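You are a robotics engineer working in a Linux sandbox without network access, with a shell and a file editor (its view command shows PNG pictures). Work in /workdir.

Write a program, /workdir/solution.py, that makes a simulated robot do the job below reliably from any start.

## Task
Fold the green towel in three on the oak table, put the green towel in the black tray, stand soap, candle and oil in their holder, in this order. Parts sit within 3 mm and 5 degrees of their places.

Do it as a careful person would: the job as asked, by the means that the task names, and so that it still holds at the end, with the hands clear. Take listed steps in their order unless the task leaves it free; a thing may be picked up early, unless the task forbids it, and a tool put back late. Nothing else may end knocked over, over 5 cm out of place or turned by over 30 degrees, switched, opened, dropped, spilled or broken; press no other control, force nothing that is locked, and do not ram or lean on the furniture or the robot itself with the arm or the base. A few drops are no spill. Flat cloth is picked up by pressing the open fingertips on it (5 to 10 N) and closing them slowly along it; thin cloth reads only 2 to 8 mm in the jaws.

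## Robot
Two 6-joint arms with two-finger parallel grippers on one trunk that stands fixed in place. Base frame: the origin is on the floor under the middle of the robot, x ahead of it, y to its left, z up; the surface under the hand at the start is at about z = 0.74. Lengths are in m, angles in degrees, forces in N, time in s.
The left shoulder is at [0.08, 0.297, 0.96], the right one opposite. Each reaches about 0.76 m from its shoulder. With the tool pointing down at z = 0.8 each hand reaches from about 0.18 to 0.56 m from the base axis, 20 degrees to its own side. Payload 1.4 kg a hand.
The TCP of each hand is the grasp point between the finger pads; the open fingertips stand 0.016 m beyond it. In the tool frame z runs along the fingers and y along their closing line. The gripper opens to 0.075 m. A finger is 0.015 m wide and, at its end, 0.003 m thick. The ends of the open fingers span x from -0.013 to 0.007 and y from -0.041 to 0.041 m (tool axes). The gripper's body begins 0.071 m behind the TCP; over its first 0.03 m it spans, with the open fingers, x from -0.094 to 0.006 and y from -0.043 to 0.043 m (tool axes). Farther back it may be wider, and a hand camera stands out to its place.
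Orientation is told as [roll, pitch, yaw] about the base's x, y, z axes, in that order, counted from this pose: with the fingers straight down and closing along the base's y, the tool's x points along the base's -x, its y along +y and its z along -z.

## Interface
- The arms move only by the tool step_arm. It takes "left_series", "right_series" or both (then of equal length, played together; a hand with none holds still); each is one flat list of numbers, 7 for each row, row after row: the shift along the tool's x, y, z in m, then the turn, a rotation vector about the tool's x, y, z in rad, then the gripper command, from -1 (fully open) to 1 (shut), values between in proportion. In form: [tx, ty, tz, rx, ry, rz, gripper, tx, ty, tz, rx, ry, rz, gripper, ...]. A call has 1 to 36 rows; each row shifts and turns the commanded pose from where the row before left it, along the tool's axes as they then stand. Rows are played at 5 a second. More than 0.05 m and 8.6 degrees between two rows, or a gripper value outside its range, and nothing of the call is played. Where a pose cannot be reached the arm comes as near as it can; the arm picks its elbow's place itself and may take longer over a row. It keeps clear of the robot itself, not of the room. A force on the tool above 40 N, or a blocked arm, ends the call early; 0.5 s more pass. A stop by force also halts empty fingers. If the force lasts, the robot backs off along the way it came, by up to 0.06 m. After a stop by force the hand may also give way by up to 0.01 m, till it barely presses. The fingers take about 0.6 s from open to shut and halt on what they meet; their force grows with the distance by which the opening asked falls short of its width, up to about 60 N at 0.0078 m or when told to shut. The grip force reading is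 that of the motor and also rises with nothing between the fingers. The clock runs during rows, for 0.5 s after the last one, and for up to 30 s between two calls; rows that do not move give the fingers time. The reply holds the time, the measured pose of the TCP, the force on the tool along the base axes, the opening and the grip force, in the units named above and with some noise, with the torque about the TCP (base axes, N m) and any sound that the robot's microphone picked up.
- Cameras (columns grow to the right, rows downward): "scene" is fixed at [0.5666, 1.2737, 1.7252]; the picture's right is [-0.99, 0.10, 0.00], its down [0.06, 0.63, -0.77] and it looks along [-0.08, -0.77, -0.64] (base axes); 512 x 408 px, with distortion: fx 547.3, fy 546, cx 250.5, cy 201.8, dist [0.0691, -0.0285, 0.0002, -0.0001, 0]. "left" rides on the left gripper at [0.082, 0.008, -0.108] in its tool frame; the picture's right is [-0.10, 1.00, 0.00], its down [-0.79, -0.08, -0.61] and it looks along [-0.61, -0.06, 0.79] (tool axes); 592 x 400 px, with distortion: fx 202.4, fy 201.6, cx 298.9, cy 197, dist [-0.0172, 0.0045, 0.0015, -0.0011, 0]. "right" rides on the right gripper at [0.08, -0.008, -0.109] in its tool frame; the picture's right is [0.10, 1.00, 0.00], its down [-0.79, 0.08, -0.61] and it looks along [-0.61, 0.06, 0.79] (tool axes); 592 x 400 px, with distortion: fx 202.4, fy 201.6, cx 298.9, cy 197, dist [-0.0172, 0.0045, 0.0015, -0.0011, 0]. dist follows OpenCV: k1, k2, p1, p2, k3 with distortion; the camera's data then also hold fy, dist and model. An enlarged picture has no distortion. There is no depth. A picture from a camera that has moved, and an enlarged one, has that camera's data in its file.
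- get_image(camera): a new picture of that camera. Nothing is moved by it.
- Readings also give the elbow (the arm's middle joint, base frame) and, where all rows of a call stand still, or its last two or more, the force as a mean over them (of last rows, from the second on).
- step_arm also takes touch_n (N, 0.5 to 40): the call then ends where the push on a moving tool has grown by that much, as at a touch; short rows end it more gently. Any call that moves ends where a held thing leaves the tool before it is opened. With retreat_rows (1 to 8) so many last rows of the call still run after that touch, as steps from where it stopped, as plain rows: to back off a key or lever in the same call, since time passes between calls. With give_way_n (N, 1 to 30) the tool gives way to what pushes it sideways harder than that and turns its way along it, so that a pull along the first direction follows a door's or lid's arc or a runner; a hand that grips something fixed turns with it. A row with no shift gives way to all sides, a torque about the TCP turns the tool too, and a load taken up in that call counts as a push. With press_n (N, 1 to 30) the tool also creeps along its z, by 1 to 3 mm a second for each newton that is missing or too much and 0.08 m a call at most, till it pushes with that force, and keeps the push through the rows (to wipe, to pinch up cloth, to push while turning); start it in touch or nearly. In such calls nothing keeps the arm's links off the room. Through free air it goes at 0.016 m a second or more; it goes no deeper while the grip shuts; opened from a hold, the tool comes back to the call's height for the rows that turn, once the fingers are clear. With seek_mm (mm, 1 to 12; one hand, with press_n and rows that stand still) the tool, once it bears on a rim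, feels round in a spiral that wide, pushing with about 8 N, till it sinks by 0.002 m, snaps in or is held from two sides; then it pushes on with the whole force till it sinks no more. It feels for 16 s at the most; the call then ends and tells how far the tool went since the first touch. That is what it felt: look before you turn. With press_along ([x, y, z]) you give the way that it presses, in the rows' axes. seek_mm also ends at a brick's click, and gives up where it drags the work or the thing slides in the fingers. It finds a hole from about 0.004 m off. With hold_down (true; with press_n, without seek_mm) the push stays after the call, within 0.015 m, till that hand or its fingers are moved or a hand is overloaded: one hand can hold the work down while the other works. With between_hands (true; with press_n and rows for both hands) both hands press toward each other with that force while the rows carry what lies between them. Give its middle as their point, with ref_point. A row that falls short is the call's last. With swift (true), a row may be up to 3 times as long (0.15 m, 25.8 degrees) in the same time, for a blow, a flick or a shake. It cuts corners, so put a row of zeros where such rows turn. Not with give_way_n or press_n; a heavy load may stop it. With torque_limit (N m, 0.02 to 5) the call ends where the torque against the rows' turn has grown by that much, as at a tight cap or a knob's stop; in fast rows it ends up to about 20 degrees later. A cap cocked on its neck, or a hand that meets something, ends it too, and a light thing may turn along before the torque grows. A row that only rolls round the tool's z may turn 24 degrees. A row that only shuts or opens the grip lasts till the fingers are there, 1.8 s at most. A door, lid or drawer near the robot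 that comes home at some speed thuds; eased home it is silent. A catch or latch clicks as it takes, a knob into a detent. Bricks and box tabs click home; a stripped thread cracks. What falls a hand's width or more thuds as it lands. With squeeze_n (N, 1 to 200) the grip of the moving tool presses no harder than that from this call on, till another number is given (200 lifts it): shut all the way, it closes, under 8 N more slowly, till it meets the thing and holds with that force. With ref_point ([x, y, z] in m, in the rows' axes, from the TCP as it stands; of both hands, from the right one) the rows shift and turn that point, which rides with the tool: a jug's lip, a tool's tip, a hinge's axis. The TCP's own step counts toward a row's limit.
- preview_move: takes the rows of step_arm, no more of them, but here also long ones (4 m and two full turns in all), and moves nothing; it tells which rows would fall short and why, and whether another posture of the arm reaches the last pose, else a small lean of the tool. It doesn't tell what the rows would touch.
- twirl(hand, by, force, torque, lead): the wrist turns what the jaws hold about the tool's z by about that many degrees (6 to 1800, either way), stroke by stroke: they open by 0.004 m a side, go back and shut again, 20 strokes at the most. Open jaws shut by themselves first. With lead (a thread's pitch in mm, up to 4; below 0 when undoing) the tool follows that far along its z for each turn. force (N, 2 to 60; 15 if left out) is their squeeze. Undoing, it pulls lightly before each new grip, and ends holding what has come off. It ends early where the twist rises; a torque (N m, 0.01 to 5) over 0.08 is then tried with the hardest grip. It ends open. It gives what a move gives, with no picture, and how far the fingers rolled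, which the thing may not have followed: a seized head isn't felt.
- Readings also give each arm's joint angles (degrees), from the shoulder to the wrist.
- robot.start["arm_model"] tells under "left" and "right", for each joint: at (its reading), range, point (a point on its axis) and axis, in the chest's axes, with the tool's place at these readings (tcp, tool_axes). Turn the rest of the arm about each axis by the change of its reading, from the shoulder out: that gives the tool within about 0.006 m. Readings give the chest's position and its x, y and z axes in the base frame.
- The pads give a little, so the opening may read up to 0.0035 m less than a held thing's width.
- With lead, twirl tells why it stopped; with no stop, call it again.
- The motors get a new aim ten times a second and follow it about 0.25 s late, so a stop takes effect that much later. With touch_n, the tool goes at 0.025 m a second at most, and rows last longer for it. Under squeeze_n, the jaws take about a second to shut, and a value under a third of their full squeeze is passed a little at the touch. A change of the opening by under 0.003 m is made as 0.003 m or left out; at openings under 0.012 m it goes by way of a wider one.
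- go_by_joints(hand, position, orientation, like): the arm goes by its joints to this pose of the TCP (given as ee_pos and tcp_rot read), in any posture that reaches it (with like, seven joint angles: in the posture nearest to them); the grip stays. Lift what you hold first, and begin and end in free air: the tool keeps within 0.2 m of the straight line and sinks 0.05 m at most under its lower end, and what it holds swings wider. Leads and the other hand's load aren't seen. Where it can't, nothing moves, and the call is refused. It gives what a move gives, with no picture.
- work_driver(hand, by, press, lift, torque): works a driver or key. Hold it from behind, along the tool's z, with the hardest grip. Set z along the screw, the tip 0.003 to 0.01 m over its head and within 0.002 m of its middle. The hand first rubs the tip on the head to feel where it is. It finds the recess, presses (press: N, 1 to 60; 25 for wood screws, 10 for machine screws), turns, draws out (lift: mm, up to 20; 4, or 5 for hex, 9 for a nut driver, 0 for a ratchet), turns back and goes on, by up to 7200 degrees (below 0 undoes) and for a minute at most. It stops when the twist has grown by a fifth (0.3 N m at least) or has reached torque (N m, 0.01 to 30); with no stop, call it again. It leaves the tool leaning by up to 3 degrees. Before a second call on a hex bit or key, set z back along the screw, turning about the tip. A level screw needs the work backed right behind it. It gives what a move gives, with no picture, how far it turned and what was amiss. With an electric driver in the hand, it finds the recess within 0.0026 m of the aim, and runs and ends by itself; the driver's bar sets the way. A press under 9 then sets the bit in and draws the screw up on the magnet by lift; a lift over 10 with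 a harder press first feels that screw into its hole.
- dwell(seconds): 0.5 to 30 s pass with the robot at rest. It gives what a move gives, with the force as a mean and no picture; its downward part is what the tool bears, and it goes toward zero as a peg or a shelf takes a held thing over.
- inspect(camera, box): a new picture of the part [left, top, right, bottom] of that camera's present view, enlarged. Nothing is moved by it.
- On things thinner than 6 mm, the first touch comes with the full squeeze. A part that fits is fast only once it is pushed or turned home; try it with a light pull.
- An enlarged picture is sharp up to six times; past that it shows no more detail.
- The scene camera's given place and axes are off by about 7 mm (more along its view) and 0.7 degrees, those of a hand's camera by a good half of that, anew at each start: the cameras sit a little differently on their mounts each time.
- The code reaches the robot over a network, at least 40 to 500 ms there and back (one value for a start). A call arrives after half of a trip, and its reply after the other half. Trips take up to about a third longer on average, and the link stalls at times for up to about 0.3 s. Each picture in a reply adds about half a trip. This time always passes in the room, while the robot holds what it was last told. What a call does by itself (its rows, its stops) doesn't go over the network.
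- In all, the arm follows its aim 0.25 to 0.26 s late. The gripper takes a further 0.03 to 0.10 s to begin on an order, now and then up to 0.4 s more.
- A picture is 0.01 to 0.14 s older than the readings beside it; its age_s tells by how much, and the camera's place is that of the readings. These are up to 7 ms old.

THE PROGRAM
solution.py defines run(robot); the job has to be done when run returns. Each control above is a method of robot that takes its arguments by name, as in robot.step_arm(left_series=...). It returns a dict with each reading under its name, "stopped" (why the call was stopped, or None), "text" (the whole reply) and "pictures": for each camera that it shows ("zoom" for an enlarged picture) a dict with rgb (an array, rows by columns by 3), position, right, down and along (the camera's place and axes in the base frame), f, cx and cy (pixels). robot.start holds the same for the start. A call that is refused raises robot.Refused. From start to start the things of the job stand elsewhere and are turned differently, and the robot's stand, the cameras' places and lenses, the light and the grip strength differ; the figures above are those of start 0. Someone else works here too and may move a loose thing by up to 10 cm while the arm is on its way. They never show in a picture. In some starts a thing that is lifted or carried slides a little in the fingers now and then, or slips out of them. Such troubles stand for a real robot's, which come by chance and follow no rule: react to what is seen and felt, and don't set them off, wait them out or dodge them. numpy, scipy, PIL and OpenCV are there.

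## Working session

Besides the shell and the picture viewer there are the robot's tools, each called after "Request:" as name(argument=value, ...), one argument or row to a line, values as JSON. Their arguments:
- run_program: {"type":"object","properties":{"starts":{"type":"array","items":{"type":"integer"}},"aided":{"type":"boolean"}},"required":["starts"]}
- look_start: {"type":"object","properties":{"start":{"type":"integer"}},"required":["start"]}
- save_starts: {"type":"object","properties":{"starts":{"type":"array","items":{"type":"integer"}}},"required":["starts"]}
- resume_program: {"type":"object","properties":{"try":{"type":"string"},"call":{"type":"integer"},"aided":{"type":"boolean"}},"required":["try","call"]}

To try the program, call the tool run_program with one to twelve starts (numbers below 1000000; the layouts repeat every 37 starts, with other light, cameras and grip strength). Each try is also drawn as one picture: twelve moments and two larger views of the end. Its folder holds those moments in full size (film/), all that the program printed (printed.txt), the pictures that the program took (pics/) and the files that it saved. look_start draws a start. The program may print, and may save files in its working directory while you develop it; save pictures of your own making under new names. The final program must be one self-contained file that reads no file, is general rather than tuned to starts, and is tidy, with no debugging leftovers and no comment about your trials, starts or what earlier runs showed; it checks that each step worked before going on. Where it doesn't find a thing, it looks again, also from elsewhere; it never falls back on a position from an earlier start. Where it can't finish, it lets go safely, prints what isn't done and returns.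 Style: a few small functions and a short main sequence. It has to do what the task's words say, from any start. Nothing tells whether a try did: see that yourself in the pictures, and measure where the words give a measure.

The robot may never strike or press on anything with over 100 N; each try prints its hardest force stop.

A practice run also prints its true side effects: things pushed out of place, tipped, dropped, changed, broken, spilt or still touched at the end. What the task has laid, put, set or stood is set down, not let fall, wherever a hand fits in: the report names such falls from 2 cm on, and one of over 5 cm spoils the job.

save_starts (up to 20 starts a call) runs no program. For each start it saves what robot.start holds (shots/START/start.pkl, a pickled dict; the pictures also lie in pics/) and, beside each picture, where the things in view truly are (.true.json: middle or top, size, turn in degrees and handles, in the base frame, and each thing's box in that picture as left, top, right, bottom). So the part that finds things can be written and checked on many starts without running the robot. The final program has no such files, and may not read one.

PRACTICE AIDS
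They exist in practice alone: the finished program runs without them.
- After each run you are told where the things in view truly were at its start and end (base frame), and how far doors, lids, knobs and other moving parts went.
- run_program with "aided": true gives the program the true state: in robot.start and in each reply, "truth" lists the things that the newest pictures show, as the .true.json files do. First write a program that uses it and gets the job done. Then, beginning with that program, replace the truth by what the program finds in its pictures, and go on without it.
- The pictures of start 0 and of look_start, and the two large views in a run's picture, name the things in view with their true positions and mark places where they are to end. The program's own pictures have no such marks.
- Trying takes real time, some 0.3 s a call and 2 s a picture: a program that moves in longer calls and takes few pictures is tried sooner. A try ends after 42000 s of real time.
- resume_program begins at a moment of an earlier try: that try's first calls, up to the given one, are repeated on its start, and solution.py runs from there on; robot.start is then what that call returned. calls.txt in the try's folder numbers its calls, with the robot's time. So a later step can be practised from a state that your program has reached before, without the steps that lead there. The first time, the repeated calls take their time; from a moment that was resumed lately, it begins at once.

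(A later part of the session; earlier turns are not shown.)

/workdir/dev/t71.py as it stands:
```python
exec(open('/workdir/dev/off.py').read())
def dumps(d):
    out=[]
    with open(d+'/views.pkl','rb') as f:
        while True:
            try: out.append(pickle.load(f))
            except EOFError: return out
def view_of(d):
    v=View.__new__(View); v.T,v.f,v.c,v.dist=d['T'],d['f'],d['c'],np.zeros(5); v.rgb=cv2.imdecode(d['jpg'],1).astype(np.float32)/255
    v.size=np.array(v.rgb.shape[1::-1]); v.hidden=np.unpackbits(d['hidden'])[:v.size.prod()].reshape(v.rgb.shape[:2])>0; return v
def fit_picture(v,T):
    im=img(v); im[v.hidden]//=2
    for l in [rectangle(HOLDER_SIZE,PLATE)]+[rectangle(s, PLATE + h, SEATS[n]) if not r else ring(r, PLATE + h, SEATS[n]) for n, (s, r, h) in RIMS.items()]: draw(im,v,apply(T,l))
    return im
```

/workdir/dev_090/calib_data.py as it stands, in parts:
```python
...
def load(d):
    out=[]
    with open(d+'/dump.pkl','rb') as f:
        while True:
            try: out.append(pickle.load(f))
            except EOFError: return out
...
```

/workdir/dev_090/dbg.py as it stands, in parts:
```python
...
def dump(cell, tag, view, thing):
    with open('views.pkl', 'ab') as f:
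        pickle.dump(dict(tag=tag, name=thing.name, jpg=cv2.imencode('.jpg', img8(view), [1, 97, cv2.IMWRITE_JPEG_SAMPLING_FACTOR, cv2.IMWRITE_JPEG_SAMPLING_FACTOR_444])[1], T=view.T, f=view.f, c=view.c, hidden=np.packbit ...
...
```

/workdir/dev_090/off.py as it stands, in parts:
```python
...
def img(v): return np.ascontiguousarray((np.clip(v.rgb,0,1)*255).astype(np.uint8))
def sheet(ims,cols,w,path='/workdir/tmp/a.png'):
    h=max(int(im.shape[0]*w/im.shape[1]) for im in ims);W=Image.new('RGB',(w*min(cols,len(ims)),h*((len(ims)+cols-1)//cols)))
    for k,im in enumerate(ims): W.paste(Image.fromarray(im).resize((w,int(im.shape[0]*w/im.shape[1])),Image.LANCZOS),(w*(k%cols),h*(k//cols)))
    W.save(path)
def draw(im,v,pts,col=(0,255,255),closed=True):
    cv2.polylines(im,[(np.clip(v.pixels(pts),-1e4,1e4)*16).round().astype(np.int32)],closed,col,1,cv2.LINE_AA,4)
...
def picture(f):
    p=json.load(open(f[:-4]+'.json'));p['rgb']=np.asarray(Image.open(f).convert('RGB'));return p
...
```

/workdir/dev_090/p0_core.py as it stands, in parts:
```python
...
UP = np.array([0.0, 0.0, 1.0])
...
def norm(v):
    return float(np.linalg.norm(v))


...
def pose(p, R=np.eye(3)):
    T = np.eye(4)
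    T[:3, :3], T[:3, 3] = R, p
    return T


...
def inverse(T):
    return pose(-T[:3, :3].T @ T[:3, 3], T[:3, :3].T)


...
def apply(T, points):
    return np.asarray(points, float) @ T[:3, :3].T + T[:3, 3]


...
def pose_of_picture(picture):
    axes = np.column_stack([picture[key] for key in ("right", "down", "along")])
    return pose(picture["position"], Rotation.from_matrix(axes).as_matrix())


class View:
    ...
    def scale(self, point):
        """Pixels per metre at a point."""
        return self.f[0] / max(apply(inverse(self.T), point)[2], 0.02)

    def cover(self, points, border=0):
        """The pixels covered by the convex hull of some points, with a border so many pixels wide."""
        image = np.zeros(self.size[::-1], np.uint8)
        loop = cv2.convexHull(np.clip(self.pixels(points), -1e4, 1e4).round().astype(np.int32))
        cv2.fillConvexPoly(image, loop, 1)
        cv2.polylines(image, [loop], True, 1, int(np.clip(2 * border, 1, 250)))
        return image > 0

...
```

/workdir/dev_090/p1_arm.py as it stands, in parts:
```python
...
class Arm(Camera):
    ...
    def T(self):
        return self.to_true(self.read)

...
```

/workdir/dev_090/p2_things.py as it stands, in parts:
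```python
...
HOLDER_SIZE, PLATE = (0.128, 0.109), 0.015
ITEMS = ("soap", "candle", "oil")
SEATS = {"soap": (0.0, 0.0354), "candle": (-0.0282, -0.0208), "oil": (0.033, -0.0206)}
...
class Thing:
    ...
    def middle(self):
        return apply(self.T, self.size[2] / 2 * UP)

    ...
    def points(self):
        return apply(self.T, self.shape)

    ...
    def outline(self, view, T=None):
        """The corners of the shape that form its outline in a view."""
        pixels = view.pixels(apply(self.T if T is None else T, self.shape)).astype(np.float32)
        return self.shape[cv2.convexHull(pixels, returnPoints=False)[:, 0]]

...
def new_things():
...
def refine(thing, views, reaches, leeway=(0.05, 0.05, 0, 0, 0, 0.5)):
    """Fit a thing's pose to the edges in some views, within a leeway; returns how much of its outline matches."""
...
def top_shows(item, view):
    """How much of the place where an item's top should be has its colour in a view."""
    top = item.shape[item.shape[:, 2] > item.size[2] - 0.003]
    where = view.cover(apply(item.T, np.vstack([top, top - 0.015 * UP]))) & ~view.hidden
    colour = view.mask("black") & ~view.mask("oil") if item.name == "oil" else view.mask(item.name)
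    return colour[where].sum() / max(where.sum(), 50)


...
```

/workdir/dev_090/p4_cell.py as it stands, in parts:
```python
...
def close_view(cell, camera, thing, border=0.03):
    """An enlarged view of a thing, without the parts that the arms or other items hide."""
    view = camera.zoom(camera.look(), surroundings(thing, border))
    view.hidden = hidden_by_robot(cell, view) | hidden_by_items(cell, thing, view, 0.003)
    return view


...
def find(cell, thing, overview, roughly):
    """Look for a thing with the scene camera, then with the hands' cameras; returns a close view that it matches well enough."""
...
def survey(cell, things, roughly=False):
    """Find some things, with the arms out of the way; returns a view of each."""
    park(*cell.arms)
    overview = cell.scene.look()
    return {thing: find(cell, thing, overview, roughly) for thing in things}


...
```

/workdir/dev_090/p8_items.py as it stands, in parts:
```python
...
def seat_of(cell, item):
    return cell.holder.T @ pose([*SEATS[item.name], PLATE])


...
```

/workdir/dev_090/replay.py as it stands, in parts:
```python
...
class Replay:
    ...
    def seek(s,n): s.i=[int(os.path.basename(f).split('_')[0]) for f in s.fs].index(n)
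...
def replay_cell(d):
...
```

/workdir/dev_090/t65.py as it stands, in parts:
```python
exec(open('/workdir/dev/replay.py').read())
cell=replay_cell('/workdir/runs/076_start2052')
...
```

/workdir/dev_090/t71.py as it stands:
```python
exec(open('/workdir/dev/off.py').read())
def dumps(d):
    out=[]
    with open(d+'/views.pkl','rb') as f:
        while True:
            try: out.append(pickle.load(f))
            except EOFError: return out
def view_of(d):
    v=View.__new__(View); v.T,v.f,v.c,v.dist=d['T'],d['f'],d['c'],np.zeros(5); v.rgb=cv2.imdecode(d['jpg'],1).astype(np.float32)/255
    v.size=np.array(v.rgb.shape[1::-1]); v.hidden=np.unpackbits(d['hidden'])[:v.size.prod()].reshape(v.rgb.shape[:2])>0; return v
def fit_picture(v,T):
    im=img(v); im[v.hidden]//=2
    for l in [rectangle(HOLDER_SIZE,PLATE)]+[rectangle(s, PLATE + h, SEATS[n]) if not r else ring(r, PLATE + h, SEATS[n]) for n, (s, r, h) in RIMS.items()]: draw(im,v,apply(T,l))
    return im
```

Request:
save_starts(
  starts=[2118,2117],
)

```text
shots/2118: start.pkl, pics/000_scene.true.json, pics/000_right.true.json, pics/000_left.true.json
shots/2117: start.pkl, pics/000_scene.true.json, pics/000_right.true.json, pics/000_left.true.json
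```

```bash
cd /workdir; cat dev/replay.py; cat runs/091_start2118/printed.txt; cat runs/091_start2117/printed.txt
```

```text
exec(open('/workdir/dev/off.py').read())
import os
def log(*a): print(*a)
def dump(*a): pass
def show_fit(*a): pass
def true_error(*a): pass
def park(*a): pass
def travel(*a,**k): pass
class Replay:
    def __init__(s,d):
        s.fs=sorted(glob.glob(d+'/pics/*.png'),key=lambda f:int(os.path.basename(f).split('_')[0]))
        n=d.split('start')[1]
        s.start=pickle.load(open(f'/workdir/shots/{n}/start.pkl','rb')); s.i=3
    def seek(s,n): s.i=[int(os.path.basename(f).split('_')[0]) for f in s.fs].index(n)
    def nxt(s,key):
        f=s.fs[s.i]; s.i+=1; assert key in os.path.basename(f),(key,f); return {'pictures':{key:picture(f)}}
    def get_image(s,camera): return s.nxt(camera)
    def inspect(s,camera,box): return s.nxt('zoom')
def replay_cell(d):
    cell=Cell(Replay(d)); p=d+'/replay_cal.pkl'
    for a in cell.arms: a.read=a.parked()
    if not os.path.exists(p):
        get_bearings(cell,0)
        pickle.dump(([c.errors for c in (cell.left,cell.right,cell.scene)],{k:t.T for k,t in cell.things.items()}),open(p,'wb'))
    e,th=pickle.load(open(p,'rb'))
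    for c,x in zip((cell.left,cell.right,cell.scene),e): c.errors=x
    for k,T in th.items(): cell.things[k].T=T
    cell.left.wall = cell.right.wall = cell.table.T @ pose([TABLE_SIZE[0] / 2, 0, 0])
    for a in cell.arms: a.read=a.parked()
    return cell
Trouble: the soap has slid in the fingers
Trouble: the soap has slid in the fingers
Trouble: a move was stopped: stopped in row 4 (left hand): the held thing left the tool; the commanded pose is now the measured one
Trouble: the holder has not come along
Trouble: a move was stopped: stopped in row 4 (left hand): the force on the tool passed its limit at 40 N (the readings are from after the stop); the commanded pose is now the measured one
```

```bash
cd /workdir; cat > dev/t101.py <<'EOF'
exec(open('/workdir/dev/t71.py').read())
ks=pickle.load(open('tmp/placed.pkl','rb'))
res={n:[] for n in ITEMS}
for k in ks:
    v=view_of(k); th=new_things(); it=th[k['name']]; T0=it.T=k['things'][k['name']]
    s=refine(it,[v],(0.015,0.007,0.003),(0.005,0.005,0.003,0.2,0.2,0.1))
    R=inverse(T0)@it.T
    tilt=np.degrees(np.arcsin(R[:2,2]))
    res[k['name']].append((norm(tilt),k['run'],k['i'],round(s,2),tilt.round(1),(1000*(it.middle-apply(T0,it.size[2]/2*UP))).round(1),round(top_shows(it,v),2),k['raw'] and k['raw'].get('tilt')))
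for n in res:
    r=sorted(res[n],key=lambda e:-e[0]); print(n,np.percentile([e[0] for e in r],[50,75,90,95]).round(1),np.percentile([e[3] for e in r],[5,10,50]))
    for e in r[:12]: print('  ',*e[1:])
EOF
python dev/t101.py
```

```text
soap [1.4 3.7 4.7 5.5] [0.9   0.978 1.   ]
   runs/050_start304 60 1.0 [-9.4  0.3] [-2.   3.3  5.5] 0.97 169
   runs/079_start67 11 0.97 [ 0.1 -8.4] [2.9 0.3 1.9] 0.98 0
   runs/050_start201 7 0.98 [7.1 0.7] [ 0.2 -0.9 -0.5] 0.97 0
   runs/088_start57 11 1.0 [-6.8  0.2] [ 0.6 -1.4 -0.4] 0.94 0
   runs/049_start208 19 0.98 [6.  0.4] [ 3.   0.3 -0.2] 0.97 0
   runs/088_start60 13 1.0 [-5.7  0.4] [ 2.1 -1.3  0.1] 0.97 0
   runs/063_start415 9 1.0 [-5.2 -0.2] [ 3.1 -4.   1.3] 0.96 0
   runs/080_start8 14 1.0 [5.1 0.3] [ 3.7 -4.3  1.2] 0.96 0
   runs/054_start156 24 1.0 [-5.  -0.3] [ 3.  -5.4  1.2] 0.97 0
   runs/054_start193 22 1.0 [-5.  -0.1] [ 3.6 -4.   1.4] 0.96 0
   runs/049_start201 17 1.0 [4.8 0.5] [ 1.1 -1.9 -0.3] 0.97 0
   runs/051_start45 33 1.0 [4.7 0.2] [ 3.7 -2.9  1.1] 0.96 0
candle [1.9 2.9 6.9 9.6] [0.77 0.78 0.88]
   runs/055_start4 33 0.6 [ 13.5 -30.1] [ 3.  -1.9  1.8] 0.93 113
   runs/049_start300 24 0.82 [15.9  3.5] [ 1.4 -3.3  4.7] 0.95 0
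   runs/056_start411 27 0.79 [  8.9 -13.6] [ 1.  -1.6  4.5] 0.95 0
   runs/053_start119 29 0.85 [  0.4 -10.9] [-1.3  1.1  9.5] 0.8 0
   runs/053_start8 29 0.86 [ 3.4 -9.9] [-1.1  1.5  8.2] 0.8 0
   runs/051_start8 39 0.82 [ 5.8 -7.7] [-1.1  0.4  7.9] 0.81 0
   runs/051_start304 37 0.9 [ 4.5 -8.1] [-1.5 -1.   8.9] 0.78 0
   runs/052_start304 19 0.85 [-0.  -8.9] [-1.1  0.8  9.2] 0.77 0
   runs/056_start407 28 0.8 [-5.6  6.7] [ 0.2 -0.7  1.2] 0.97 0
   runs/052_start82 29 0.82 [ 2.3 -7.4] [-0.1  0.   7.7] 0.79 0
   runs/055_start0 12 0.82 [-4.2  5.8] [-0.   0.1  2.4] 0.98 0
   runs/079_start70 22 0.89 [-0.5 -6.3] [-1.4  0.2  3.3] 0.98 0
oil [ 2.7  5.   6.3 10.7] [0.707 0.73  0.8  ]
   runs/051_start32 22 0.75 [ 6.5 18.9] [25.6 10.4 -7.4] 0.85 0
   runs/080_start66 17 0.75 [17.3  9.1] [  5.7  27.3 -19.2] 0.99 0
   runs/056_start416 33 0.92 [-6.9 11.6] [18.3  0.9 -1.4] 0.88 0
   runs/053_start82 24 0.76 [ 8.8 -8.2] [22.4 -6.5 -5.8] 0.95 0
   runs/050_start305 33 0.71 [ 7.4 -8.7] [ 2.5  1.9 -1.9] 0.83 0
   runs/054_start305 23 0.76 [-4.5  9.4] [ 2.8  1.7 -1.1] 0.97 0
   runs/049_start34 28 0.87 [0.8 9.9] [ 20.2  12.5 -14.2] 1.0 0
   runs/063_start2006 56 0.9 [ 8.8 -1.7] [19.9  2.1 -8.1] 1.0 0
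   runs/050_start201 19 0.76 [-4.5  4.9] [-3.5 -1.3 -0.8] 0.98 0
   runs/087_start41 31 0.81 [ 3.2 -5.5] [ 4.2 -3.  -1.5] 0.99 0
   runs/050_start208 21 0.82 [-4.9 -3.9] [ 6.4  1.5 -1.3] 0.99 0
   runs/087_start55 39 0.79 [1.9 5.8] [ 5.  -3.7 -2. ] 1.0 0
```

```bash
cd /workdir; grep -E "^(tap|wiggled|PLAN|SEATED|load|holder)" runs/050_start304/log.txt | head -60; cat > dev/t102.py <<'EOF'
import glob,re,numpy as np,os
rows=[]
for f in sorted(glob.glob('runs/*/log.txt')):
    if int(os.path.basename(os.path.dirname(f))[:3])<49: continue
    taps=[];plan=None;w=0
    for l in open(f):
        if l.startswith('PLAN'): plan=l.split(); taps=[]
        elif l.startswith('wiggled'): w=1
        elif l.startswith('tap '):
            z=float(re.findall(r'-?\d+\.?\d*',l)[-1]); taps.append((z,w)); w=0
        elif l.startswith('SEATED') and taps:
            rows.append((plan[1],f[5:-8],plan[4],plan[5],taps,l.strip()[7:])); taps=[]
for n in ('soap','candle','oil'):
    r=[x for x in rows if x[0]==n]; z=np.array([x[4][-1][0] for x in r]); print(n,len(r),np.percentile(z,[0,5,25,50,75,95,100]), 'wiggled last',sum(x[4][-1][1] for x in r), 'multi',sum(len(x[4])>1 for x in r))
    for x in sorted(r,key=lambda x:-x[4][-1][0])[:9]: print('   ',*x[1:4],' '.join('%.1f%s'%(z,'w'*w) for z,w in x[4]),x[5])
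EOF
python dev/t102.py
```

```text
holder 0.87 [-0.8  1.4  0.7] left true [-0.1  1.8  0.7 -0.7]
PLAN soap left tilt 50 0.018 4.02
PLAN soap left tilt 50 0.018 3.96
load 0.95 1
holder 0.88 [-0.9 -2.3  1. ] left true [-0.2 -1.7  1.  -0.6]
wiggled
tap [-0.7 -0.4 18.1] [ 4.3 -2.1  4.4]
tap [-3.3  1.3 20.3] [ 1.   0.7 14. ]
wiggled
tap [ 0.1 -1.1 19. ] [ 5.5 -3.6  5.6]
wiggled
tap [-0.6 -0.9 19.5] [ 5.  -3.2  5.5]
tap [-6.  -0.7 20.5] [-1.4 -1.4 12.7]
tap [-6.3  2.4 19.3] [-2.4  1.5 12.2]
tap [-4.3 -0.1 17.9] [ 1.7 -2.5 10.3]
tap [-5.1  4.  19.3] [-1.8  2.6 10. ]
tap [-3.5  4.3 19.6] [1.4 2.1 9.3]
tap [-2.2  0.5 21.1] [ 0.5 -0.3 19.3]
tap [-5.   3.6 21.3] [-0.1  1.2  9.3]
SEATED left 0.93 ('soap', ([2.6, 0.1]), (0.021), (1.0))
soap 109 [-3.1  -2.02 -1.2  -0.4   0.6   2.22  9.3 ] wiggled last 7 multi 29
    050_start304 50 0.018 4.4w 14.0 5.6w 5.5w 12.7 12.2 10.3 10.0 9.3 19.3 9.3 left 0.93 ('soap', ([2.6, 0.1]), (0.021), (1.0))
    079_start63 10 0.018 15.3 10.7 5.0w left 0.97 ('soap', ([-0.4,  1.5]), (0.016), (0.0))
    050_start7 15 0.018 3.0 left 0.98 ('soap', ([-0.2,  0.1]), (0.016), (0.0))
    050_start306 20 0.018 2.6 left 0.9 ('soap', ([-0.2, -1.4]), (0.016), (0.0))
    055_start12 0 0.06 2.3 left 1.0 ('soap', ([-1.2,  0.7]), (0.016), (0.0))
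    079_start66 10 0.018 2.3 left 0.99 ('soap', ([0.3, 1.1]), (0.016), (0.0))
    087_start52 0 0.018 2.1 left 0.91 ('soap', ([ 0.1, -0.3]), (0.016), (1.0))
    056_start413 0 0.018 2.0 left 0.97 ('soap', ([-1.,  0.]), (0.016), (0.0))
    079_start68 0 0.018 10.5 1.9 left 0.99 ('soap', ([ 1.2, -0.3]), (0.016), (0.0))
candle 104 [-2.8   -2.285 -1.1   -0.3    0.3    1.685  3.4  ] wiggled last 6 multi 24
    054_start156 45 0.046 13.3 3.4w left 0.98 ('candle', ([-0.8, -0.7]), (0.0155), (-59.0))
    055_start12 10 0.046 3.6w 3.3w left 0.99 ('candle', ([-1.2,  0.1]), (0.0155), (89.0))
    055_start4 50 0.046 8.5 2.6w left 0.85 ('candle', ([-14.1,   1. ]), (0.0195), (12.0))
    079_start63 5 0.046 2.6 left 0.99 ('candle', ([ 0.2, -0.1]), (0.0155), (56.0))
    063_start2006 45 0.046 2.1w left 0.89 ('candle', ([-0.8, -0.4]), (0.0155), (-2.0))
    088_start65 0 0.046 1.7 left 0.99 ('candle', ([-0.8, -0. ]), (0.0155), (33.0))
    080_start63 5 0.046 1.6 left 0.99 ('candle', ([ 0.2, -0.1]), (0.0155), (81.0))
    079_start65 0 0.046 1.4 left 0.99 ('candle', ([-0.1, -0.7]), (0.0155), (-17.0))
    088_start63 5 0.046 1.4 left 0.98 ('candle', ([ 0.2, -0.1]), (0.0155), (-83.0))
oil 95 [-4.4  -2.23 -1.45 -0.7  -0.1   1.    3.2 ] wiggled last 5 multi 24
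    056_start413 20 0.033 3.2w left 0.98 ('oil', ([-0.3,  0.7]), (0.016), (-82.0))
    049_start300 30 0.033 14.0 14.4 12.9 14.9 15.5 13.0 2.0 left 0.97 ('oil', ([-0.1, -0.3]), (0.016), (-38.0))
    050_start302 20 0.033 2.0 left 1.0 ('oil', ([-1.2,  0.4]), (0.016), (82.0))
    088_start62 30 0.033 1.3 left 0.94 ('oil', ([ 0.4, -0.5]), (0.016), (63.0))
    056_start407 20 0.033 1.0 left 0.96 ('oil', ([-0.9, -0.3]), (0.016), (-75.0))
    087_start40 20 0.033 1.0 left 0.96 ('oil', ([-0.9, -0.5]), (0.016), (35.0))
    087_start52 0 0.033 0.8 left 0.92 ('oil', ([ 0.3, -0.4]), (0.016), (55.0))
    087_start54 0 0.033 0.8 left 0.9 ('oil', ([0.1, 0.1]), (0.016), (-89.0))
    088_start63 20 0.033 0.8 left 0.98 ('oil', ([ 0.1, -0.6]), (0.016), (-81.0))
```

```bash
cd /workdir; sed -n 335,385p runs/091_start2118/calls.txt | cut -c1-200; ls runs/091_start2118; ls runs/091_start2118/pics | grep png | sed -n '/^3[5-9]/,/^43/p' | tr '\n' ' '
```

```text
335 713.8 s step_arm
336 715.8 s step_arm
337 717.0 s step_arm
338 719.4 s step_arm
339 719.7 s get_image
340 721.1 s step_arm
341 725.8 s step_arm
342 726.1 s get_image
343 726.6 s get_image
344 727.0 s inspect
345 729.0 s step_arm
346 730.2 s step_arm
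347 731.5 s step_arm
348 732.7 s step_arm
349 736.7 s step_arm
350 738.9 s step_arm
351 740.1 s step_arm
352 741.3 s step_arm
353 742.6 s step_arm
354 744.0 s step_arm
355 745.2 s step_arm
356 749.2 s step_arm
357 751.4 s step_arm
358 752.7 s step_arm
359 753.9 s step_arm
360 755.0 s step_arm
361 756.3 s step_arm
362 757.5 s step_arm
363 761.6 s step_arm
364 763.8 s step_arm
365 765.0 s step_arm
366 766.3 s step_arm
367 770.3 s step_arm
368 772.5 s step_arm
369 773.7 s step_arm
370 775.0 s step_arm
371 776.2 s step_arm
372 777.4 s step_arm
373 781.4 s step_arm
374 783.7 s step_arm
375 786.9 s step_arm
376 788.5 s step_arm
377 790.1 s step_arm
378 790.4 s get_image
379 790.9 s inspect
380 795.9 s step_arm
381 796.2 s get_image
382 796.6 s inspect
383 797.1 s inspect
384 798.5 s inspect
385 803.6 s step_arm
calls.txt
film
film.png
pics
printed.txt
solution.py
350_left.png 351_left.png 352_zoom.png 354_scene.png 355_zoom.png 356_scene.png 357_zoom.png 359_left.png 360_left.png 361_zoom.png 363_scene.png 364_zoom.png 366_left.png 367_zoom.png 372_left.png 375_left.png 376_left.png 377_zoom.png 413_left.png 414_zoom.png 416_scene.png 417_zoom.png 418_zoom.png 419_zoom.png 421_left.png 422_zoom.png 427_left.png 432_scene.png 
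```

```bash
cd /workdir; grep -n "def shove" -B2 -A40 dev/p7_fold.py; sed -n 365,395p runs/091_start2117/calls.txt | cut -c1-200
```

```text
201-
202-
203:def shove(cell, thing, goal, inside=False):
204-    """Slide a flat thing to a pose in short strokes of the open fingertips, set against its side or inside its rim."""
205-    arm, sign = nearest_arm(cell, thing.middle), 1 if inside else -1
206-    way = upright(thing.middle, azimuth((goal - thing.T)[:3, 3]))
207-    rails = (apply(way, [[sign * u, side * WIDEST / 2, 0] for u in np.arange(0, 0.25, 0.002)]) for side in (1, -1))
208-    touch = edge_frame(*(rail[np.argmax(outside(thing.T, thing.size, rail) > -0.006 * sign)] for rail in rails))
209-    ends = shifted(touch, -0.022 * way[:3, 0]), goal @ inverse(thing.T) @ touch
210-    path = [pushing_pose(arm, blend(*ends, share), 40 * bool(thing.load)) for share in np.linspace(0, 1, 8)]
211-    path = [T for T in path if T is not None]
212-    if len(path) < 6 or min(clearance(T, WIDEST, cell.obstacles(thing, *thing.load)) for T in path) < 0.005:
213-        raise Failed(f"there is no room to push the {thing.name}")
214-    arm.opening = WIDEST
215-    travel({arm: shifted(path[0], 0.03 * UP)})
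216-    settle(arm, path[0], 0.002)
217-    handshot(arm, 'shove') #D
218-    for T in path[1:]:
219-        move({arm: [T]}, step=0.008, rest=1)
220-        log('STROKE', round(1000 * (arm.tip[2] - TABLE), 1), round(np.degrees(np.arccos(-arm.T[2, 2])) - np.degrees(np.arccos(-T[2, 2])), 1), (1000 * (arm.T - T)[:2, 3]).round(1)) #D
221-    handshot(arm, 'shove'); log('SHOVE', thing.name, (goal - thing.T)[:2, 3], [round(np.degrees(np.arccos(-T[2, 2]))) for T in path], round(np.degrees(yaw_of(path[0])))) #D
222-    back = shifted(arm.T, -0.012 * way[:3, 0])
223-    move({arm: [back, shifted(back, 0.04 * UP)]}, step=0.015)
224-    thing.T = goal
225-
226-
227-def draw_tray_out(cell):
228-    """Find the tray; where it stands too near for the hand to reach over it, slide it out along its length."""
229-    survey(cell, [cell.tray])
230-    reach = norm((cell.tray.middle - cell.right.shoulder)[:2])
231-    if reach < 0.27:
232-        cell.homes.setdefault(cell.tray, cell.tray.T)
233-        shove(cell, cell.tray, shifted(cell.tray.T, (0.31 - reach) * tray_frame(cell)[:3, 0]), inside=True)
234-        survey(cell, [cell.tray])
235-        log('DRAWN', true_error(cell, cell.tray), cell.tray.middle) #D
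236-
237-
238-def scoop_pose(cell, end):
239-    """The pose that gathers all layers at an end of the folded towel, with one finger on the table beside it."""
240-    spot = end @ pose([0.022, 0, 0.01])
241-    T = pinch_pose(cell, cell.right, spot[:3, 3], azimuth(spot[:3, 1]), 0)
242-    return None if T is None else spot @ pose(0, turn([0, -rad(7), 0])) @ inverse(spot) @ T
243-
365 758.3 s step_arm
366 760.6 s step_arm
367 762.9 s step_arm
368 764.5 s step_arm
369 764.8 s get_image
370 765.3 s inspect
371 770.3 s step_arm
372 770.7 s get_image
373 771.1 s inspect
374 775.5 s step_arm
375 776.9 s step_arm
376 778.2 s step_arm
377 779.8 s step_arm
378 781.7 s step_arm
379 783.5 s step_arm
380 785.3 s step_arm
381 787.1 s step_arm
382 788.8 s step_arm
383 790.6 s step_arm
384 792.3 s step_arm
385 795.6 s step_arm
386 796.0 s get_image
387 796.5 s inspect
388 797.0 s get_image
389 798.5 s inspect
390 804.0 s step_arm
391 805.4 s step_arm
392 807.1 s step_arm
393 808.7 s step_arm
394 810.4 s step_arm
395 812.0 s step_arm
```

```bash
cd /workdir; cat > dev/t103.py <<'EOF'
exec(open('/workdir/dev/t71.py').read())
import os
out=[]
for d in sorted(glob.glob('runs/*/views.pkl')):
    r=os.path.dirname(d)
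    if int(os.path.basename(r)[:3])<45: continue
    ds=dumps(r); last=None
    for i,k in enumerate(ds):
        if k['tag']=='placed' and k.get('hand') is not None: last=k
        if last and k['tag']=='find' and k['name']=='holder' and k.get('hand') is None:
            out.append((r,i,last,k)); last=None
pickle.dump(out,open('tmp/placed2.pkl','wb')); print(len(out))
EOF
python dev/t103.py; cat > dev/t104.py <<'EOF'
exec(open('/workdir/dev/t71.py').read())
ks=pickle.load(open('tmp/placed2.pkl','rb'))
res={n:[] for n in ITEMS}
for run,i,h,s in ks:
    name=h['name']; th=new_things(); it=th[name]
    place=inverse(h['things']['holder'])@h['things'][name]
    e=[]
    vs=[]
    for k in (h,s):
        v=view_of(k); T0=it.T=k['things']['holder']@place
        if k is s:
            v.hidden[:]=False
            for n in ITEMS:
                o=th[n]
                if o is not it:
                    o.T=k['things'][n]
                    if norm(o.middle-v.T[:3,3])<norm(it.middle-v.T[:3,3]): v.hidden|=v.cover(o.points,0.003*v.scale(o.middle))
        v.T=inverse(T0)@v.T; vs.append(v)
    for views in (vs[:1],vs[1:],vs):
        it.T=np.eye(4)
        sh=refine(it,views,(0.015,0.007,0.003),(0.005,0.005,0.003,0.2,0.2,0.1))
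        e.append((np.degrees(np.arcsin(it.T[:2,2])).round(1),round(1000*(it.middle[2]-it.size[2]/2),1),round(sh,2)))
    res[name].append((run[5:],i,e,h['raw'] and h['raw'].get('tilt')))
for n in res:
  if res[n]:
    for j,w in enumerate(('hand','scene','both')):
        r=sorted(res[n],key=lambda e:-norm(e[2][j][0])); print(n,w,len(r),np.percentile([norm(e[2][j][0]) for e in r],[50,75,90,95]).round(1))
        if j:
            for e in r[:7]: print('  ',e[0],e[1],*['%s %s %s |'%x for x in e[2]],e[3])
EOF
python dev/t104.py
```

```text
211
soap hand 95 [1.7 3.8 4.6 5.4]
soap scene 95 [ 4.5  6.9 10.3 14. ]
   050_start209 20 [ 0.6 -0.9] 0.9 1.0 | [ 3.3 52.7] 0.2 0.61 | [ 0.9 -0.9] 0.6 0.49 | 0
   087_start39 14 [-0.3 -0.3] 2.1 1.0 | [ -3.9 -16.7] -4.4 0.98 | [-0.3 -1.6] 0.5 0.85 | 0
   050_start306 42 [-0.4 -0.1] -2.1 1.0 | [-6.9 15.5] 0.1 0.55 | [-4.8  1.5] 0.0 0.87 | 0
   087_start46 16 [-1.3 -0.4] 0.9 0.88 | [  0.4 -15.9] -0.5 1.0 | [-0.1 -0.5] 0.7 0.81 | 0
   087_start41 16 [ 0.6 -0.1] -0.9 1.0 | [  2.4 -15. ] 0.2 1.0 | [ 0.5 -0.3] 0.5 0.81 | 180
   056_start417 20 [-0.3  0. ] -2.7 1.0 | [-13.2   3. ] 1.9 0.89 | [-2.5  0.7] 1.4 0.9 | 0
   051_start204 10 [-0.3 -0.1] 0.8 1.0 | [-12.1  -2.3] -0.5 0.06 | [-0.7 -0.1] 1.0 0.61 | 0
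soap both 95 [1.2 2.5 4.7 5.6]
   050_start304 74 [-9.4  0.3] 5.6 1.0 | [-10.6  -0.5] 0.3 0.94 | [-10.7  -0.4] 7.4 0.91 | 169
   052_start82 26 [-3.4 -0.5] -0.4 1.0 | [-2.5 -1.7] -25.4 1.0 | [-5.6 -2.4] 4.1 0.91 | 0
   052_start119 46 [2.7 0.6] -2.2 0.98 | [-0.6 -6.5] 0.3 0.03 | [5.9 0.4] -1.9 0.5 | 0
   053_start304 27 [3.2 0.4] 0.4 1.0 | [1.4 5.3] -9.1 0.96 | [1.7 5.5] 2.4 0.81 | 0
   055_start10 35 [-0.2  0.3] -1.5 1.0 | [ 0.6 -1.1] -31.7 0.77 | [ 2.8 -5. ] -1.7 0.72 | 0
   053_start82 16 [-3.3 -0.4] 0.2 1.0 | [-2.5 -1.5] -27.9 1.0 | [-5.2 -1.8] 2.6 0.94 | 0
   088_start58 39 [2.4 0.3] -1.2 1.0 | [1.7 3.5] -38.5 1.0 | [1.9 4.8] 1.2 0.77 | 90
candle hand 91 [1.9 3.2 7.7 9.8]
candle scene 91 [ 5.5 12.7 18.  19.9]
   050_start209 30 [-0.4  0.1] 7.5 0.87 | [45.1 -6.9] 2.2 0.12 | [0.1 0.1] 6.7 0.46 | 0
   079_start70 24 [-0.5 -6.3] 3.3 0.89 | [23. -2.] 5.2 0.79 | [ 0.3 -1.2] 1.9 0.75 | 0
   055_start4 35 [ 12.7 -29.6] 3.5 0.57 | [ 13.1 -17.4] 29.3 0.64 | [ 14.7 -27. ] -1.6 0.55 | 113
   056_start414 27 [ 0.2 -0.3] 4.5 0.91 | [ 16.9 -12.6] 7.7 0.72 | [-0.2 -1.3] 4.2 0.72 | 0
   056_start408 26 [-1.3  0.2] 5.1 0.87 | [ 4.9 19.4] -0.8 0.75 | [1.  0.1] 2.1 0.79 | 0
   088_start56 27 [ 2.  -2.6] 6.9 0.87 | [ -8.3 -18. ] 6.4 0.81 | [2.9 0.2] 3.1 0.76 | 0
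   056_start417 25 [-3.1  1.3] 2.8 0.87 | [-1.7 18.6] -0.3 0.75 | [0.  1.5] 1.8 0.73 | 0
candle both 91 [2.1 3.6 5.3 6.1]
   055_start4 35 [ 12.7 -29.6] 3.5 0.57 | [ 13.1 -17.4] 29.3 0.64 | [ 14.7 -27. ] -1.6 0.55 | 113
   056_start411 29 [  8.9 -14. ] 4.8 0.8 | [-10.3   7.6] -32.5 0.92 | [-12.   12.4] -2.5 0.56 | 0
   052_start119 52 [2.4 1.3] 3.0 0.95 | [ -0.8 -11.3] 5.1 1.0 | [-1.  -8.8] -0.4 0.96 | 0
   084_start2074 11 [ 3.7 -1. ] 5.8 0.88 | [-15.7   7.6] -0.4 0.8 | [ 5.5 -3. ] 2.2 0.69 | None
   080_start8 22 [1.6 0.4] 1.6 1.0 | [6.8 3.7] 11.2 0.88 | [5.5 2.6] 3.0 0.71 | 0
   079_start71 14 [ 0.9 -1.3] 3.6 0.83 | [ 12.  -10.9] 5.3 0.75 | [ 4.9 -3.5] 2.3 0.75 | 0
   063_start8 40 [1.8 0.4] 2.2 1.0 | [5.4 3.3] 10.3 0.88 | [4.3 3.8] 3.2 0.75 | 0
oil hand 25 [ 3.1  5.1  8.7 11.2]
oil scene 25 [ 3.5  6.3  8.5 12.3]
   080_start8 26 [-2.6 -1.2] -1.2 0.87 | [ -5.7 -19.3] 2.4 0.24 | [-6.1 -5.3] 3.5 0.54 | 0
   063_start82 33 [2.8 0. ] -6.9 0.87 | [11.8 -5.9] -0.6 0.14 | [-3.1  1.6] -2.6 0.48 | 0
   051_start32 23 [-2.4 -8.4] -6.6 0.71 | [ 7.5 -4.6] 1.0 0.86 | [ 4.3 -3.5] 8.3 0.64 | 0
   063_start8 44 [-1.8 -1.2] -2.9 0.86 | [2.8 7.5] 0.4 0.62 | [2.2 7. ] 8.7 0.67 | 0
   054_start8 51 [1.7 2.5] -6.7 0.85 | [3.  6.5] 0.9 0.61 | [3.4 5. ] 7.8 0.67 | 0
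   053_start8 35 [-2.6 -1.6] -1.6 0.89 | [2.1 6.3] 0.4 0.59 | [1.7 5.3] 5.5 0.59 | 0
   053_start119 35 [1.8 0.2] -6.2 0.89 | [-3.  -5.5] 1.1 0.82 | [-1.2  0.3] 0.3 0.76 | 0
oil both 25 [2.9 4.2 5.9 7.1]
   080_start8 26 [-2.6 -1.2] -1.2 0.87 | [ -5.7 -19.3] 2.4 0.24 | [-6.1 -5.3] 3.5 0.54 | 0
   063_start8 44 [-1.8 -1.2] -2.9 0.86 | [2.8 7.5] 0.4 0.62 | [2.2 7. ] 8.7 0.67 | 0
   054_start8 51 [1.7 2.5] -6.7 0.85 | [3.  6.5] 0.9 0.61 | [3.4 5. ] 7.8 0.67 | 0
   053_start8 35 [-2.6 -1.6] -1.6 0.89 | [2.1 6.3] 0.4 0.59 | [1.7 5.3] 5.5 0.59 | 0
   051_start32 23 [-2.4 -8.4] -6.6 0.71 | [ 7.5 -4.6] 1.0 0.86 | [ 4.3 -3.5] 8.3 0.64 | 0
   054_start193 42 [-1.1  2.8] -0.4 0.84 | [ 1.2 -2.6] -0.4 0.84 | [-0.7  5.5] -0.0 0.76 | 0
   063_start415 21 [ 2.3 -2.1] -6.1 0.83 | [ 1.6 -2.3] 0.1 0.7 | [-1.   4.1] 0.2 0.73 | 0
```

```bash
cd /workdir; cat >> dev/t102.py <<'EOF'
print()
for x in rows:
    if len(x[4])>1 or x[4][-1][1]: print(*x[:4],' '.join('%.1f%s'%(z,'w'*w) for z,w in x[4]))
print(sum(int(x[2])>=40 for x in rows), [sum(int(x[2])>=40 and x[0]==n for x in rows) for n in ('soap','candle','oil')])
EOF
python dev/t102.py | sed -n '31,$p' | sort | cut -c1-130
```

```text
98 [44, 41, 13]
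candle 049_start300 50 0.046 10.7 10.0 11.1 10.7 10.1 10.0 11.5 10.5 0.3
candle 051_start304 60 0.046 8.1 9.5 9.3 -1.6
candle 051_start32 45 0.046 8.5 8.4 7.0 9.6 8.7 -1.1
candle 051_start8 55 0.046 10.1 -1.0
candle 052_start304 60 0.046 7.8 -1.2
candle 052_start45 60 0.046 9.6 10.1 -0.9
candle 052_start82 55 0.046 9.3 9.9 -0.4
candle 053_start119 55 0.046 7.6 -0.7
candle 053_start8 55 0.046 10.5 9.9 -0.9
candle 053_start82 55 0.046 -2.8w
candle 054_start156 45 0.046 13.3 3.4w
candle 054_start8 45 0.046 5.9w 6.2w -2.3
candle 055_start12 10 0.046 3.6w 3.3w
candle 055_start4 50 0.046 8.5 2.6w
candle 055_start5 35 0.046 7.5 10.2 -0.9
candle 056_start407 35 0.046 8.7 9.2 -0.1
candle 056_start415 45 0.046 7.7 -1.4
candle 063_start193 45 0.046 5.1w -2.1
candle 063_start2006 45 0.046 2.1w
candle 063_start8 45 0.046 7.8 -1.1
candle 079_start62 45 0.046 11.2 10.1 11.3 -0.3w
candle 079_start70 30 0.046 5.6w -2.1
candle 087_start40 40 0.046 9.7 9.7 10.7 10.9 -0.3
candle 087_start46 45 0.046 7.5 -1.4
candle 088_start45 45 0.046 7.3 5.7w -1.8
candle 088_start62 45 0.046 10.3 8.2 10.4 -0.1
oil 049_start201 40 0.033 7.7 8.8 8.8 7.1 -3.6w
oil 049_start300 30 0.033 14.0 14.4 12.9 14.9 15.5 13.0 2.0
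oil 049_start301 45 0.033 10.2 10.4 9.9 11.3 -0.3
oil 050_start201 40 0.033 8.8 6.0w 7.6 6.1w 8.3 7.1 7.8 9.2 -4.4w
oil 050_start305 55 0.033 8.3 5.6w -3.9
oil 051_start32 50 0.033 8.4 6.4w -2.4
oil 051_start8 35 0.033 8.9 -1.5
oil 052_start119 30 0.033 10.0 -0.4
oil 052_start304 35 0.033 10.4 -0.5
oil 052_start82 35 0.033 9.2 9.3 11.1 -2.2
oil 053_start119 35 0.033 9.4 -0.4
oil 053_start304 35 0.033 -1.4w
oil 053_start8 35 0.033 9.6 11.1 9.3 9.5 -1.2
oil 053_start82 45 0.033 9.3 8.2 -1.9
oil 054_start305 55 0.033 4.6w -1.5
oil 054_start8 35 0.033 -1.5w
oil 054_start82 35 0.033 8.9 10.3 9.7 -1.4
oil 056_start411 30 0.033 10.0 0.6
oil 056_start413 20 0.033 3.2w
oil 056_start416 55 0.033 10.8 -0.4
oil 063_start8 35 0.033 9.0 11.5 10.8 10.3 8.9 -0.9
oil 063_start82 35 0.033 9.8 -1.2
oil 079_start63 20 0.033 11.9 0.2
oil 080_start8 35 0.033 8.7 -0.9
oil 087_start46 55 0.033 9.8 -1.7
oil 087_start55 35 0.033 9.3 11.0 9.0 -1.6
oil 088_start58 35 0.033 10.3 -0.9
soap 049_start17 30 0.018 10.3 10.7 10.7 10.1 0.6
soap 049_start34 20 0.018 11.0 1.3
soap 049_start5319 0 0.018 10.7 1.1
soap 049_start7 15 0.018 -0.8w
soap 050_start302 0 0.018 11.3 1.4
soap 050_start304 50 0.018 4.4w 14.0 5.6w 5.5w 12.7 12.2 10.3 10.0 9.3 19.3 9.3
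soap 050_start305 50 0.018 7.3 -1.3
soap 051_start32 60 0.06 7.8 -3.1w
soap 051_start45 45 0.018 7.9 8.8 8.7 8.7 8.5 0.1
soap 052_start119 35 0.018 8.5 -1.2
soap 052_start304 45 0.018 -1.5w
soap 052_start82 45 0.018 7.1 -2.4
soap 053_start156 45 0.018 8.1 -0.8
soap 053_start304 45 0.018 7.9 -1.2
soap 053_start8 45 0.018 8.4 8.4 -0.6
soap 053_start82 45 0.018 7.6 -2.1
soap 054_start8 45 0.018 9.1 -1.0
soap 054_start82 45 0.018 -2.3w
soap 055_start11 20 0.06 10.6 10.0 10.3 10.4 10.2 0.7
soap 055_start4 35 0.018 7.7 -1.6w
soap 055_start5 45 0.018 8.7 -0.6
soap 056_start408 45 0.018 8.8 8.2 7.8 9.1 -0.8
soap 056_start414 15 0.018 -1.9w
soap 079_start63 10 0.018 15.3 10.7 5.0w
soap 079_start68 0 0.018 10.5 1.9
soap 079_start69 60 0.06 8.2 -1.7
soap 079_start70 45 0.018 8.4 -0.1
soap 080_start63 10 0.018 10.5 0.6
soap 080_start8 45 0.018 9.0 -1.1
soap 087_start53 30 0.018 10.9 10.7 0.9
soap 087_start55 45 0.018 7.6 8.9 -0.9
soap 088_start59 30 0.018 9.5 0.1
soap 088_start60 25 0.018 8.7 0.3
```

```bash
cd /workdir; cat > dev/t105.py <<'EOF'
exec(open('/workdir/dev/replay.py').read())
d='/workdir/runs/091_start2118'
cell=replay_cell(d); print('ok')
R=cell.robot
R.seek(416)
survey(cell,[cell.items[1],cell.items[2]])
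cell.seated[cell.items[0]]=pose([*SEATS['soap'],PLATE]); cell.items[0].T=seat_of(cell,cell.items[0])
v=cell.scene.view_of(picture(d+'/pics/416_scene.png')); R.seek(419); find(cell,cell.holder,v,False)
it=cell.items[0]; it.T=seat_of(cell,it)
R.seek(413); a=cell.left; a.read=pose_of_picture(picture(d+'/pics/413_left.png'))@inverse(a.mount); a.width=0.03
view=close_view(cell,a,it)
k=dict(tag='placed',name='soap',jpg=cv2.imencode('.jpg',img(view),[1,99])[1],T=view.T,f=view.f,c=view.c,hidden=np.packbits(view.hidden),hand=view.hand,things={k:t.T for k,t in cell.things.items()},raw=dict(tilt=10),run='runs/091_start2118',i=0)
ks=[x for x in pickle.load(open('tmp/placed.pkl','rb')) if x['run']!=k['run']]+[k]; pickle.dump(ks,open('tmp/placed.pkl','wb'))
EOF
python dev/t105.py | tail -5
cat > dev/t106.py <<'EOF'
exec(open('/workdir/dev/t71.py').read())
ks=pickle.load(open('tmp/placed.pkl','rb'))
res={n:[] for n in ITEMS}
for k in ks:
    v=view_of(k); th=new_things(); it=th[k['name']]; T0=it.T=k['things'][k['name']]
    foot=np.minimum(it.shape,[1,1,0.014])
    low=v.cover(apply(T0,foot),0.004*v.scale(it.middle))
    top=v.cover(apply(T0,it.shape[it.shape[:,2]>it.size[2]-0.003]),0.006*v.scale(it.middle))
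    v.hidden|=low&~top
    s=refine(it,[v],(0.012,0.006,0.003),(0.003,0.003,0.0003,0,0,0.03))
    T1=it.T
    im=img(v); im[v.hidden]//=2; draw(im,v,apply(it.T,it.outline(v)))
    s2=refine(it,[v],(0.012,0.006,0.003),(0.003,0.003,0.001,0.05,0.05,0.03))
    rise=1000*(it.points[:,2].max()-apply(T0,it.shape)[:,2].max())
    draw(im,v,apply(it.T,it.outline(v)),(255,255,0)); cv2.putText(im,k['run'][5:],(5,20),0,0.7,(255,255,255),2)
    res[k['name']].append((round(s,2),round(s2,2),round(rise,1),round(np.degrees(np.arccos(it.T[2,2])),1),round(1000*norm((T1-T0)[:3,3]),1),k['run'],k['i'],k['raw'] and k['raw'].get('tilt'),im))
ims=[]
for n in res:
    r=sorted(res[n],key=lambda e:e[0]); print(n,np.percentile([e[:5] for e in r],[2,10,50,90,98],axis=0).T.round(2).tolist())
    for e in r[:6]: print('  ',*e[:-1])
    ims+=[e[-1] for e in r[:4]]
    r=sorted(res[n],key=lambda e:-e[2]); print(' rise')
    for e in r[:6]: print('  ',*e[:-1])
sheet(ims,4,400)
EOF
python dev/t106.py
```

```text
misfit 0.5553477030514324 [4, 2, 1, 0]
ok
find candle scene 1.0 1.0
find oil scene 0.69 1.0
find holder scene 0.8 1.0
soap [[1.0, 1.0, 1.0, 1.0, 1.0], [1.0, 1.0, 1.0, 1.0, 1.0], [-0.6, -0.2, 0.4, 2.13, 4.96], [0.1, 0.2, 0.8, 1.31, 1.88], [0.52, 0.99, 2.3, 4.51, 6.6]]
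   0.91 0.98 7.4 6.7 2.3 runs/091_start2118 0 10
   1.0 1.0 -0.4 0.2 1.0 runs/049_start17 9 0
   1.0 1.0 0.1 0.2 2.3 runs/049_start201 17 0
   1.0 1.0 0.4 0.3 1.4 runs/049_start204 19 0
   1.0 1.0 -0.1 0.2 2.7 runs/049_start207 20 0
   1.0 1.0 0.4 0.4 2.7 runs/049_start208 19 0
 rise
   0.91 0.98 7.4 6.7 2.3 runs/091_start2118 0 10
   1.0 1.0 5.8 4.0 5.8 runs/050_start304 60 169
   1.0 1.0 5.0 1.9 4.0 runs/080_start66 6 0
   1.0 1.0 4.8 1.6 4.0 runs/079_start66 6 0
   1.0 1.0 4.0 1.8 3.6 runs/049_start209 49 0
   1.0 1.0 3.8 1.4 3.7 runs/087_start52 13 0
candle [[0.94, 0.97, 1.0, 1.0, 1.0], [0.95, 0.98, 1.0, 1.0, 1.0], [1.81, 2.33, 3.6, 6.07, 7.3], [0.11, 0.33, 1.1, 2.07, 4.11], [1.4, 2.2, 3.6, 6.04, 7.19]]
   0.61 0.7 1.2 8.0 22.6 runs/055_start4 33 113
   0.94 1.0 5.7 4.2 4.5 runs/086_start2074 13 None
   0.94 0.95 5.3 2.5 4.2 runs/087_start50 30 180
   0.95 0.98 5.9 1.5 5.4 runs/049_start65 26 0
   0.96 0.96 4.2 0.5 4.8 runs/049_start201 23 0
   0.96 0.96 6.8 0.8 6.7 runs/080_start66 12 0
 rise
   0.99 0.98 8.0 2.1 7.4 runs/049_start209 61 0
   0.98 0.97 7.8 2.5 7.0 runs/050_start209 28 0
   0.99 0.99 7.3 1.4 7.2 runs/055_start14 38 0
   0.97 1.0 7.3 2.7 6.4 runs/088_start56 25 0
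   0.97 1.0 6.9 4.2 6.1 runs/084_start2074 9 None
   0.98 0.98 6.8 0.8 6.5 runs/049_start204 33 0
oil [[0.6, 0.7, 0.83, 0.91, 0.94], [0.72, 0.75, 0.86, 0.97, 1.0], [-10.47, -8.76, -5.9, -1.14, -0.09], [0.6, 0.94, 2.0, 8.86, 16.73], [0.5, 0.7, 2.5, 16.5, 18.81]]
   0.55 0.89 -12.1 1.0 3.9 runs/049_start34 28 0
   0.56 0.73 -8.3 3.5 1.3 runs/055_start1 54 0
   0.6 0.63 -3.3 1.8 1.7 runs/080_start66 17 0
   0.63 0.74 -2.8 1.8 0.7 runs/088_start60 35 0
   0.66 0.91 -11.0 8.9 0.8 runs/086_start2074 18 None
   0.68 0.81 -8.6 2.3 0.7 runs/056_start408 29 0
 rise
   0.77 0.75 1.1 2.0 4.4 runs/087_start53 30 0
   0.76 0.77 -0.0 1.4 3.1 runs/055_start5 58 0
   0.75 0.75 -0.1 1.0 4.0 runs/050_start201 19 0
   0.71 0.74 -0.3 8.1 3.9 runs/054_start305 23 0
   0.78 0.78 -0.5 1.3 0.7 runs/049_start207 32 0
   0.75 0.75 -0.5 1.5 1.2 runs/056_start407 33 0
```

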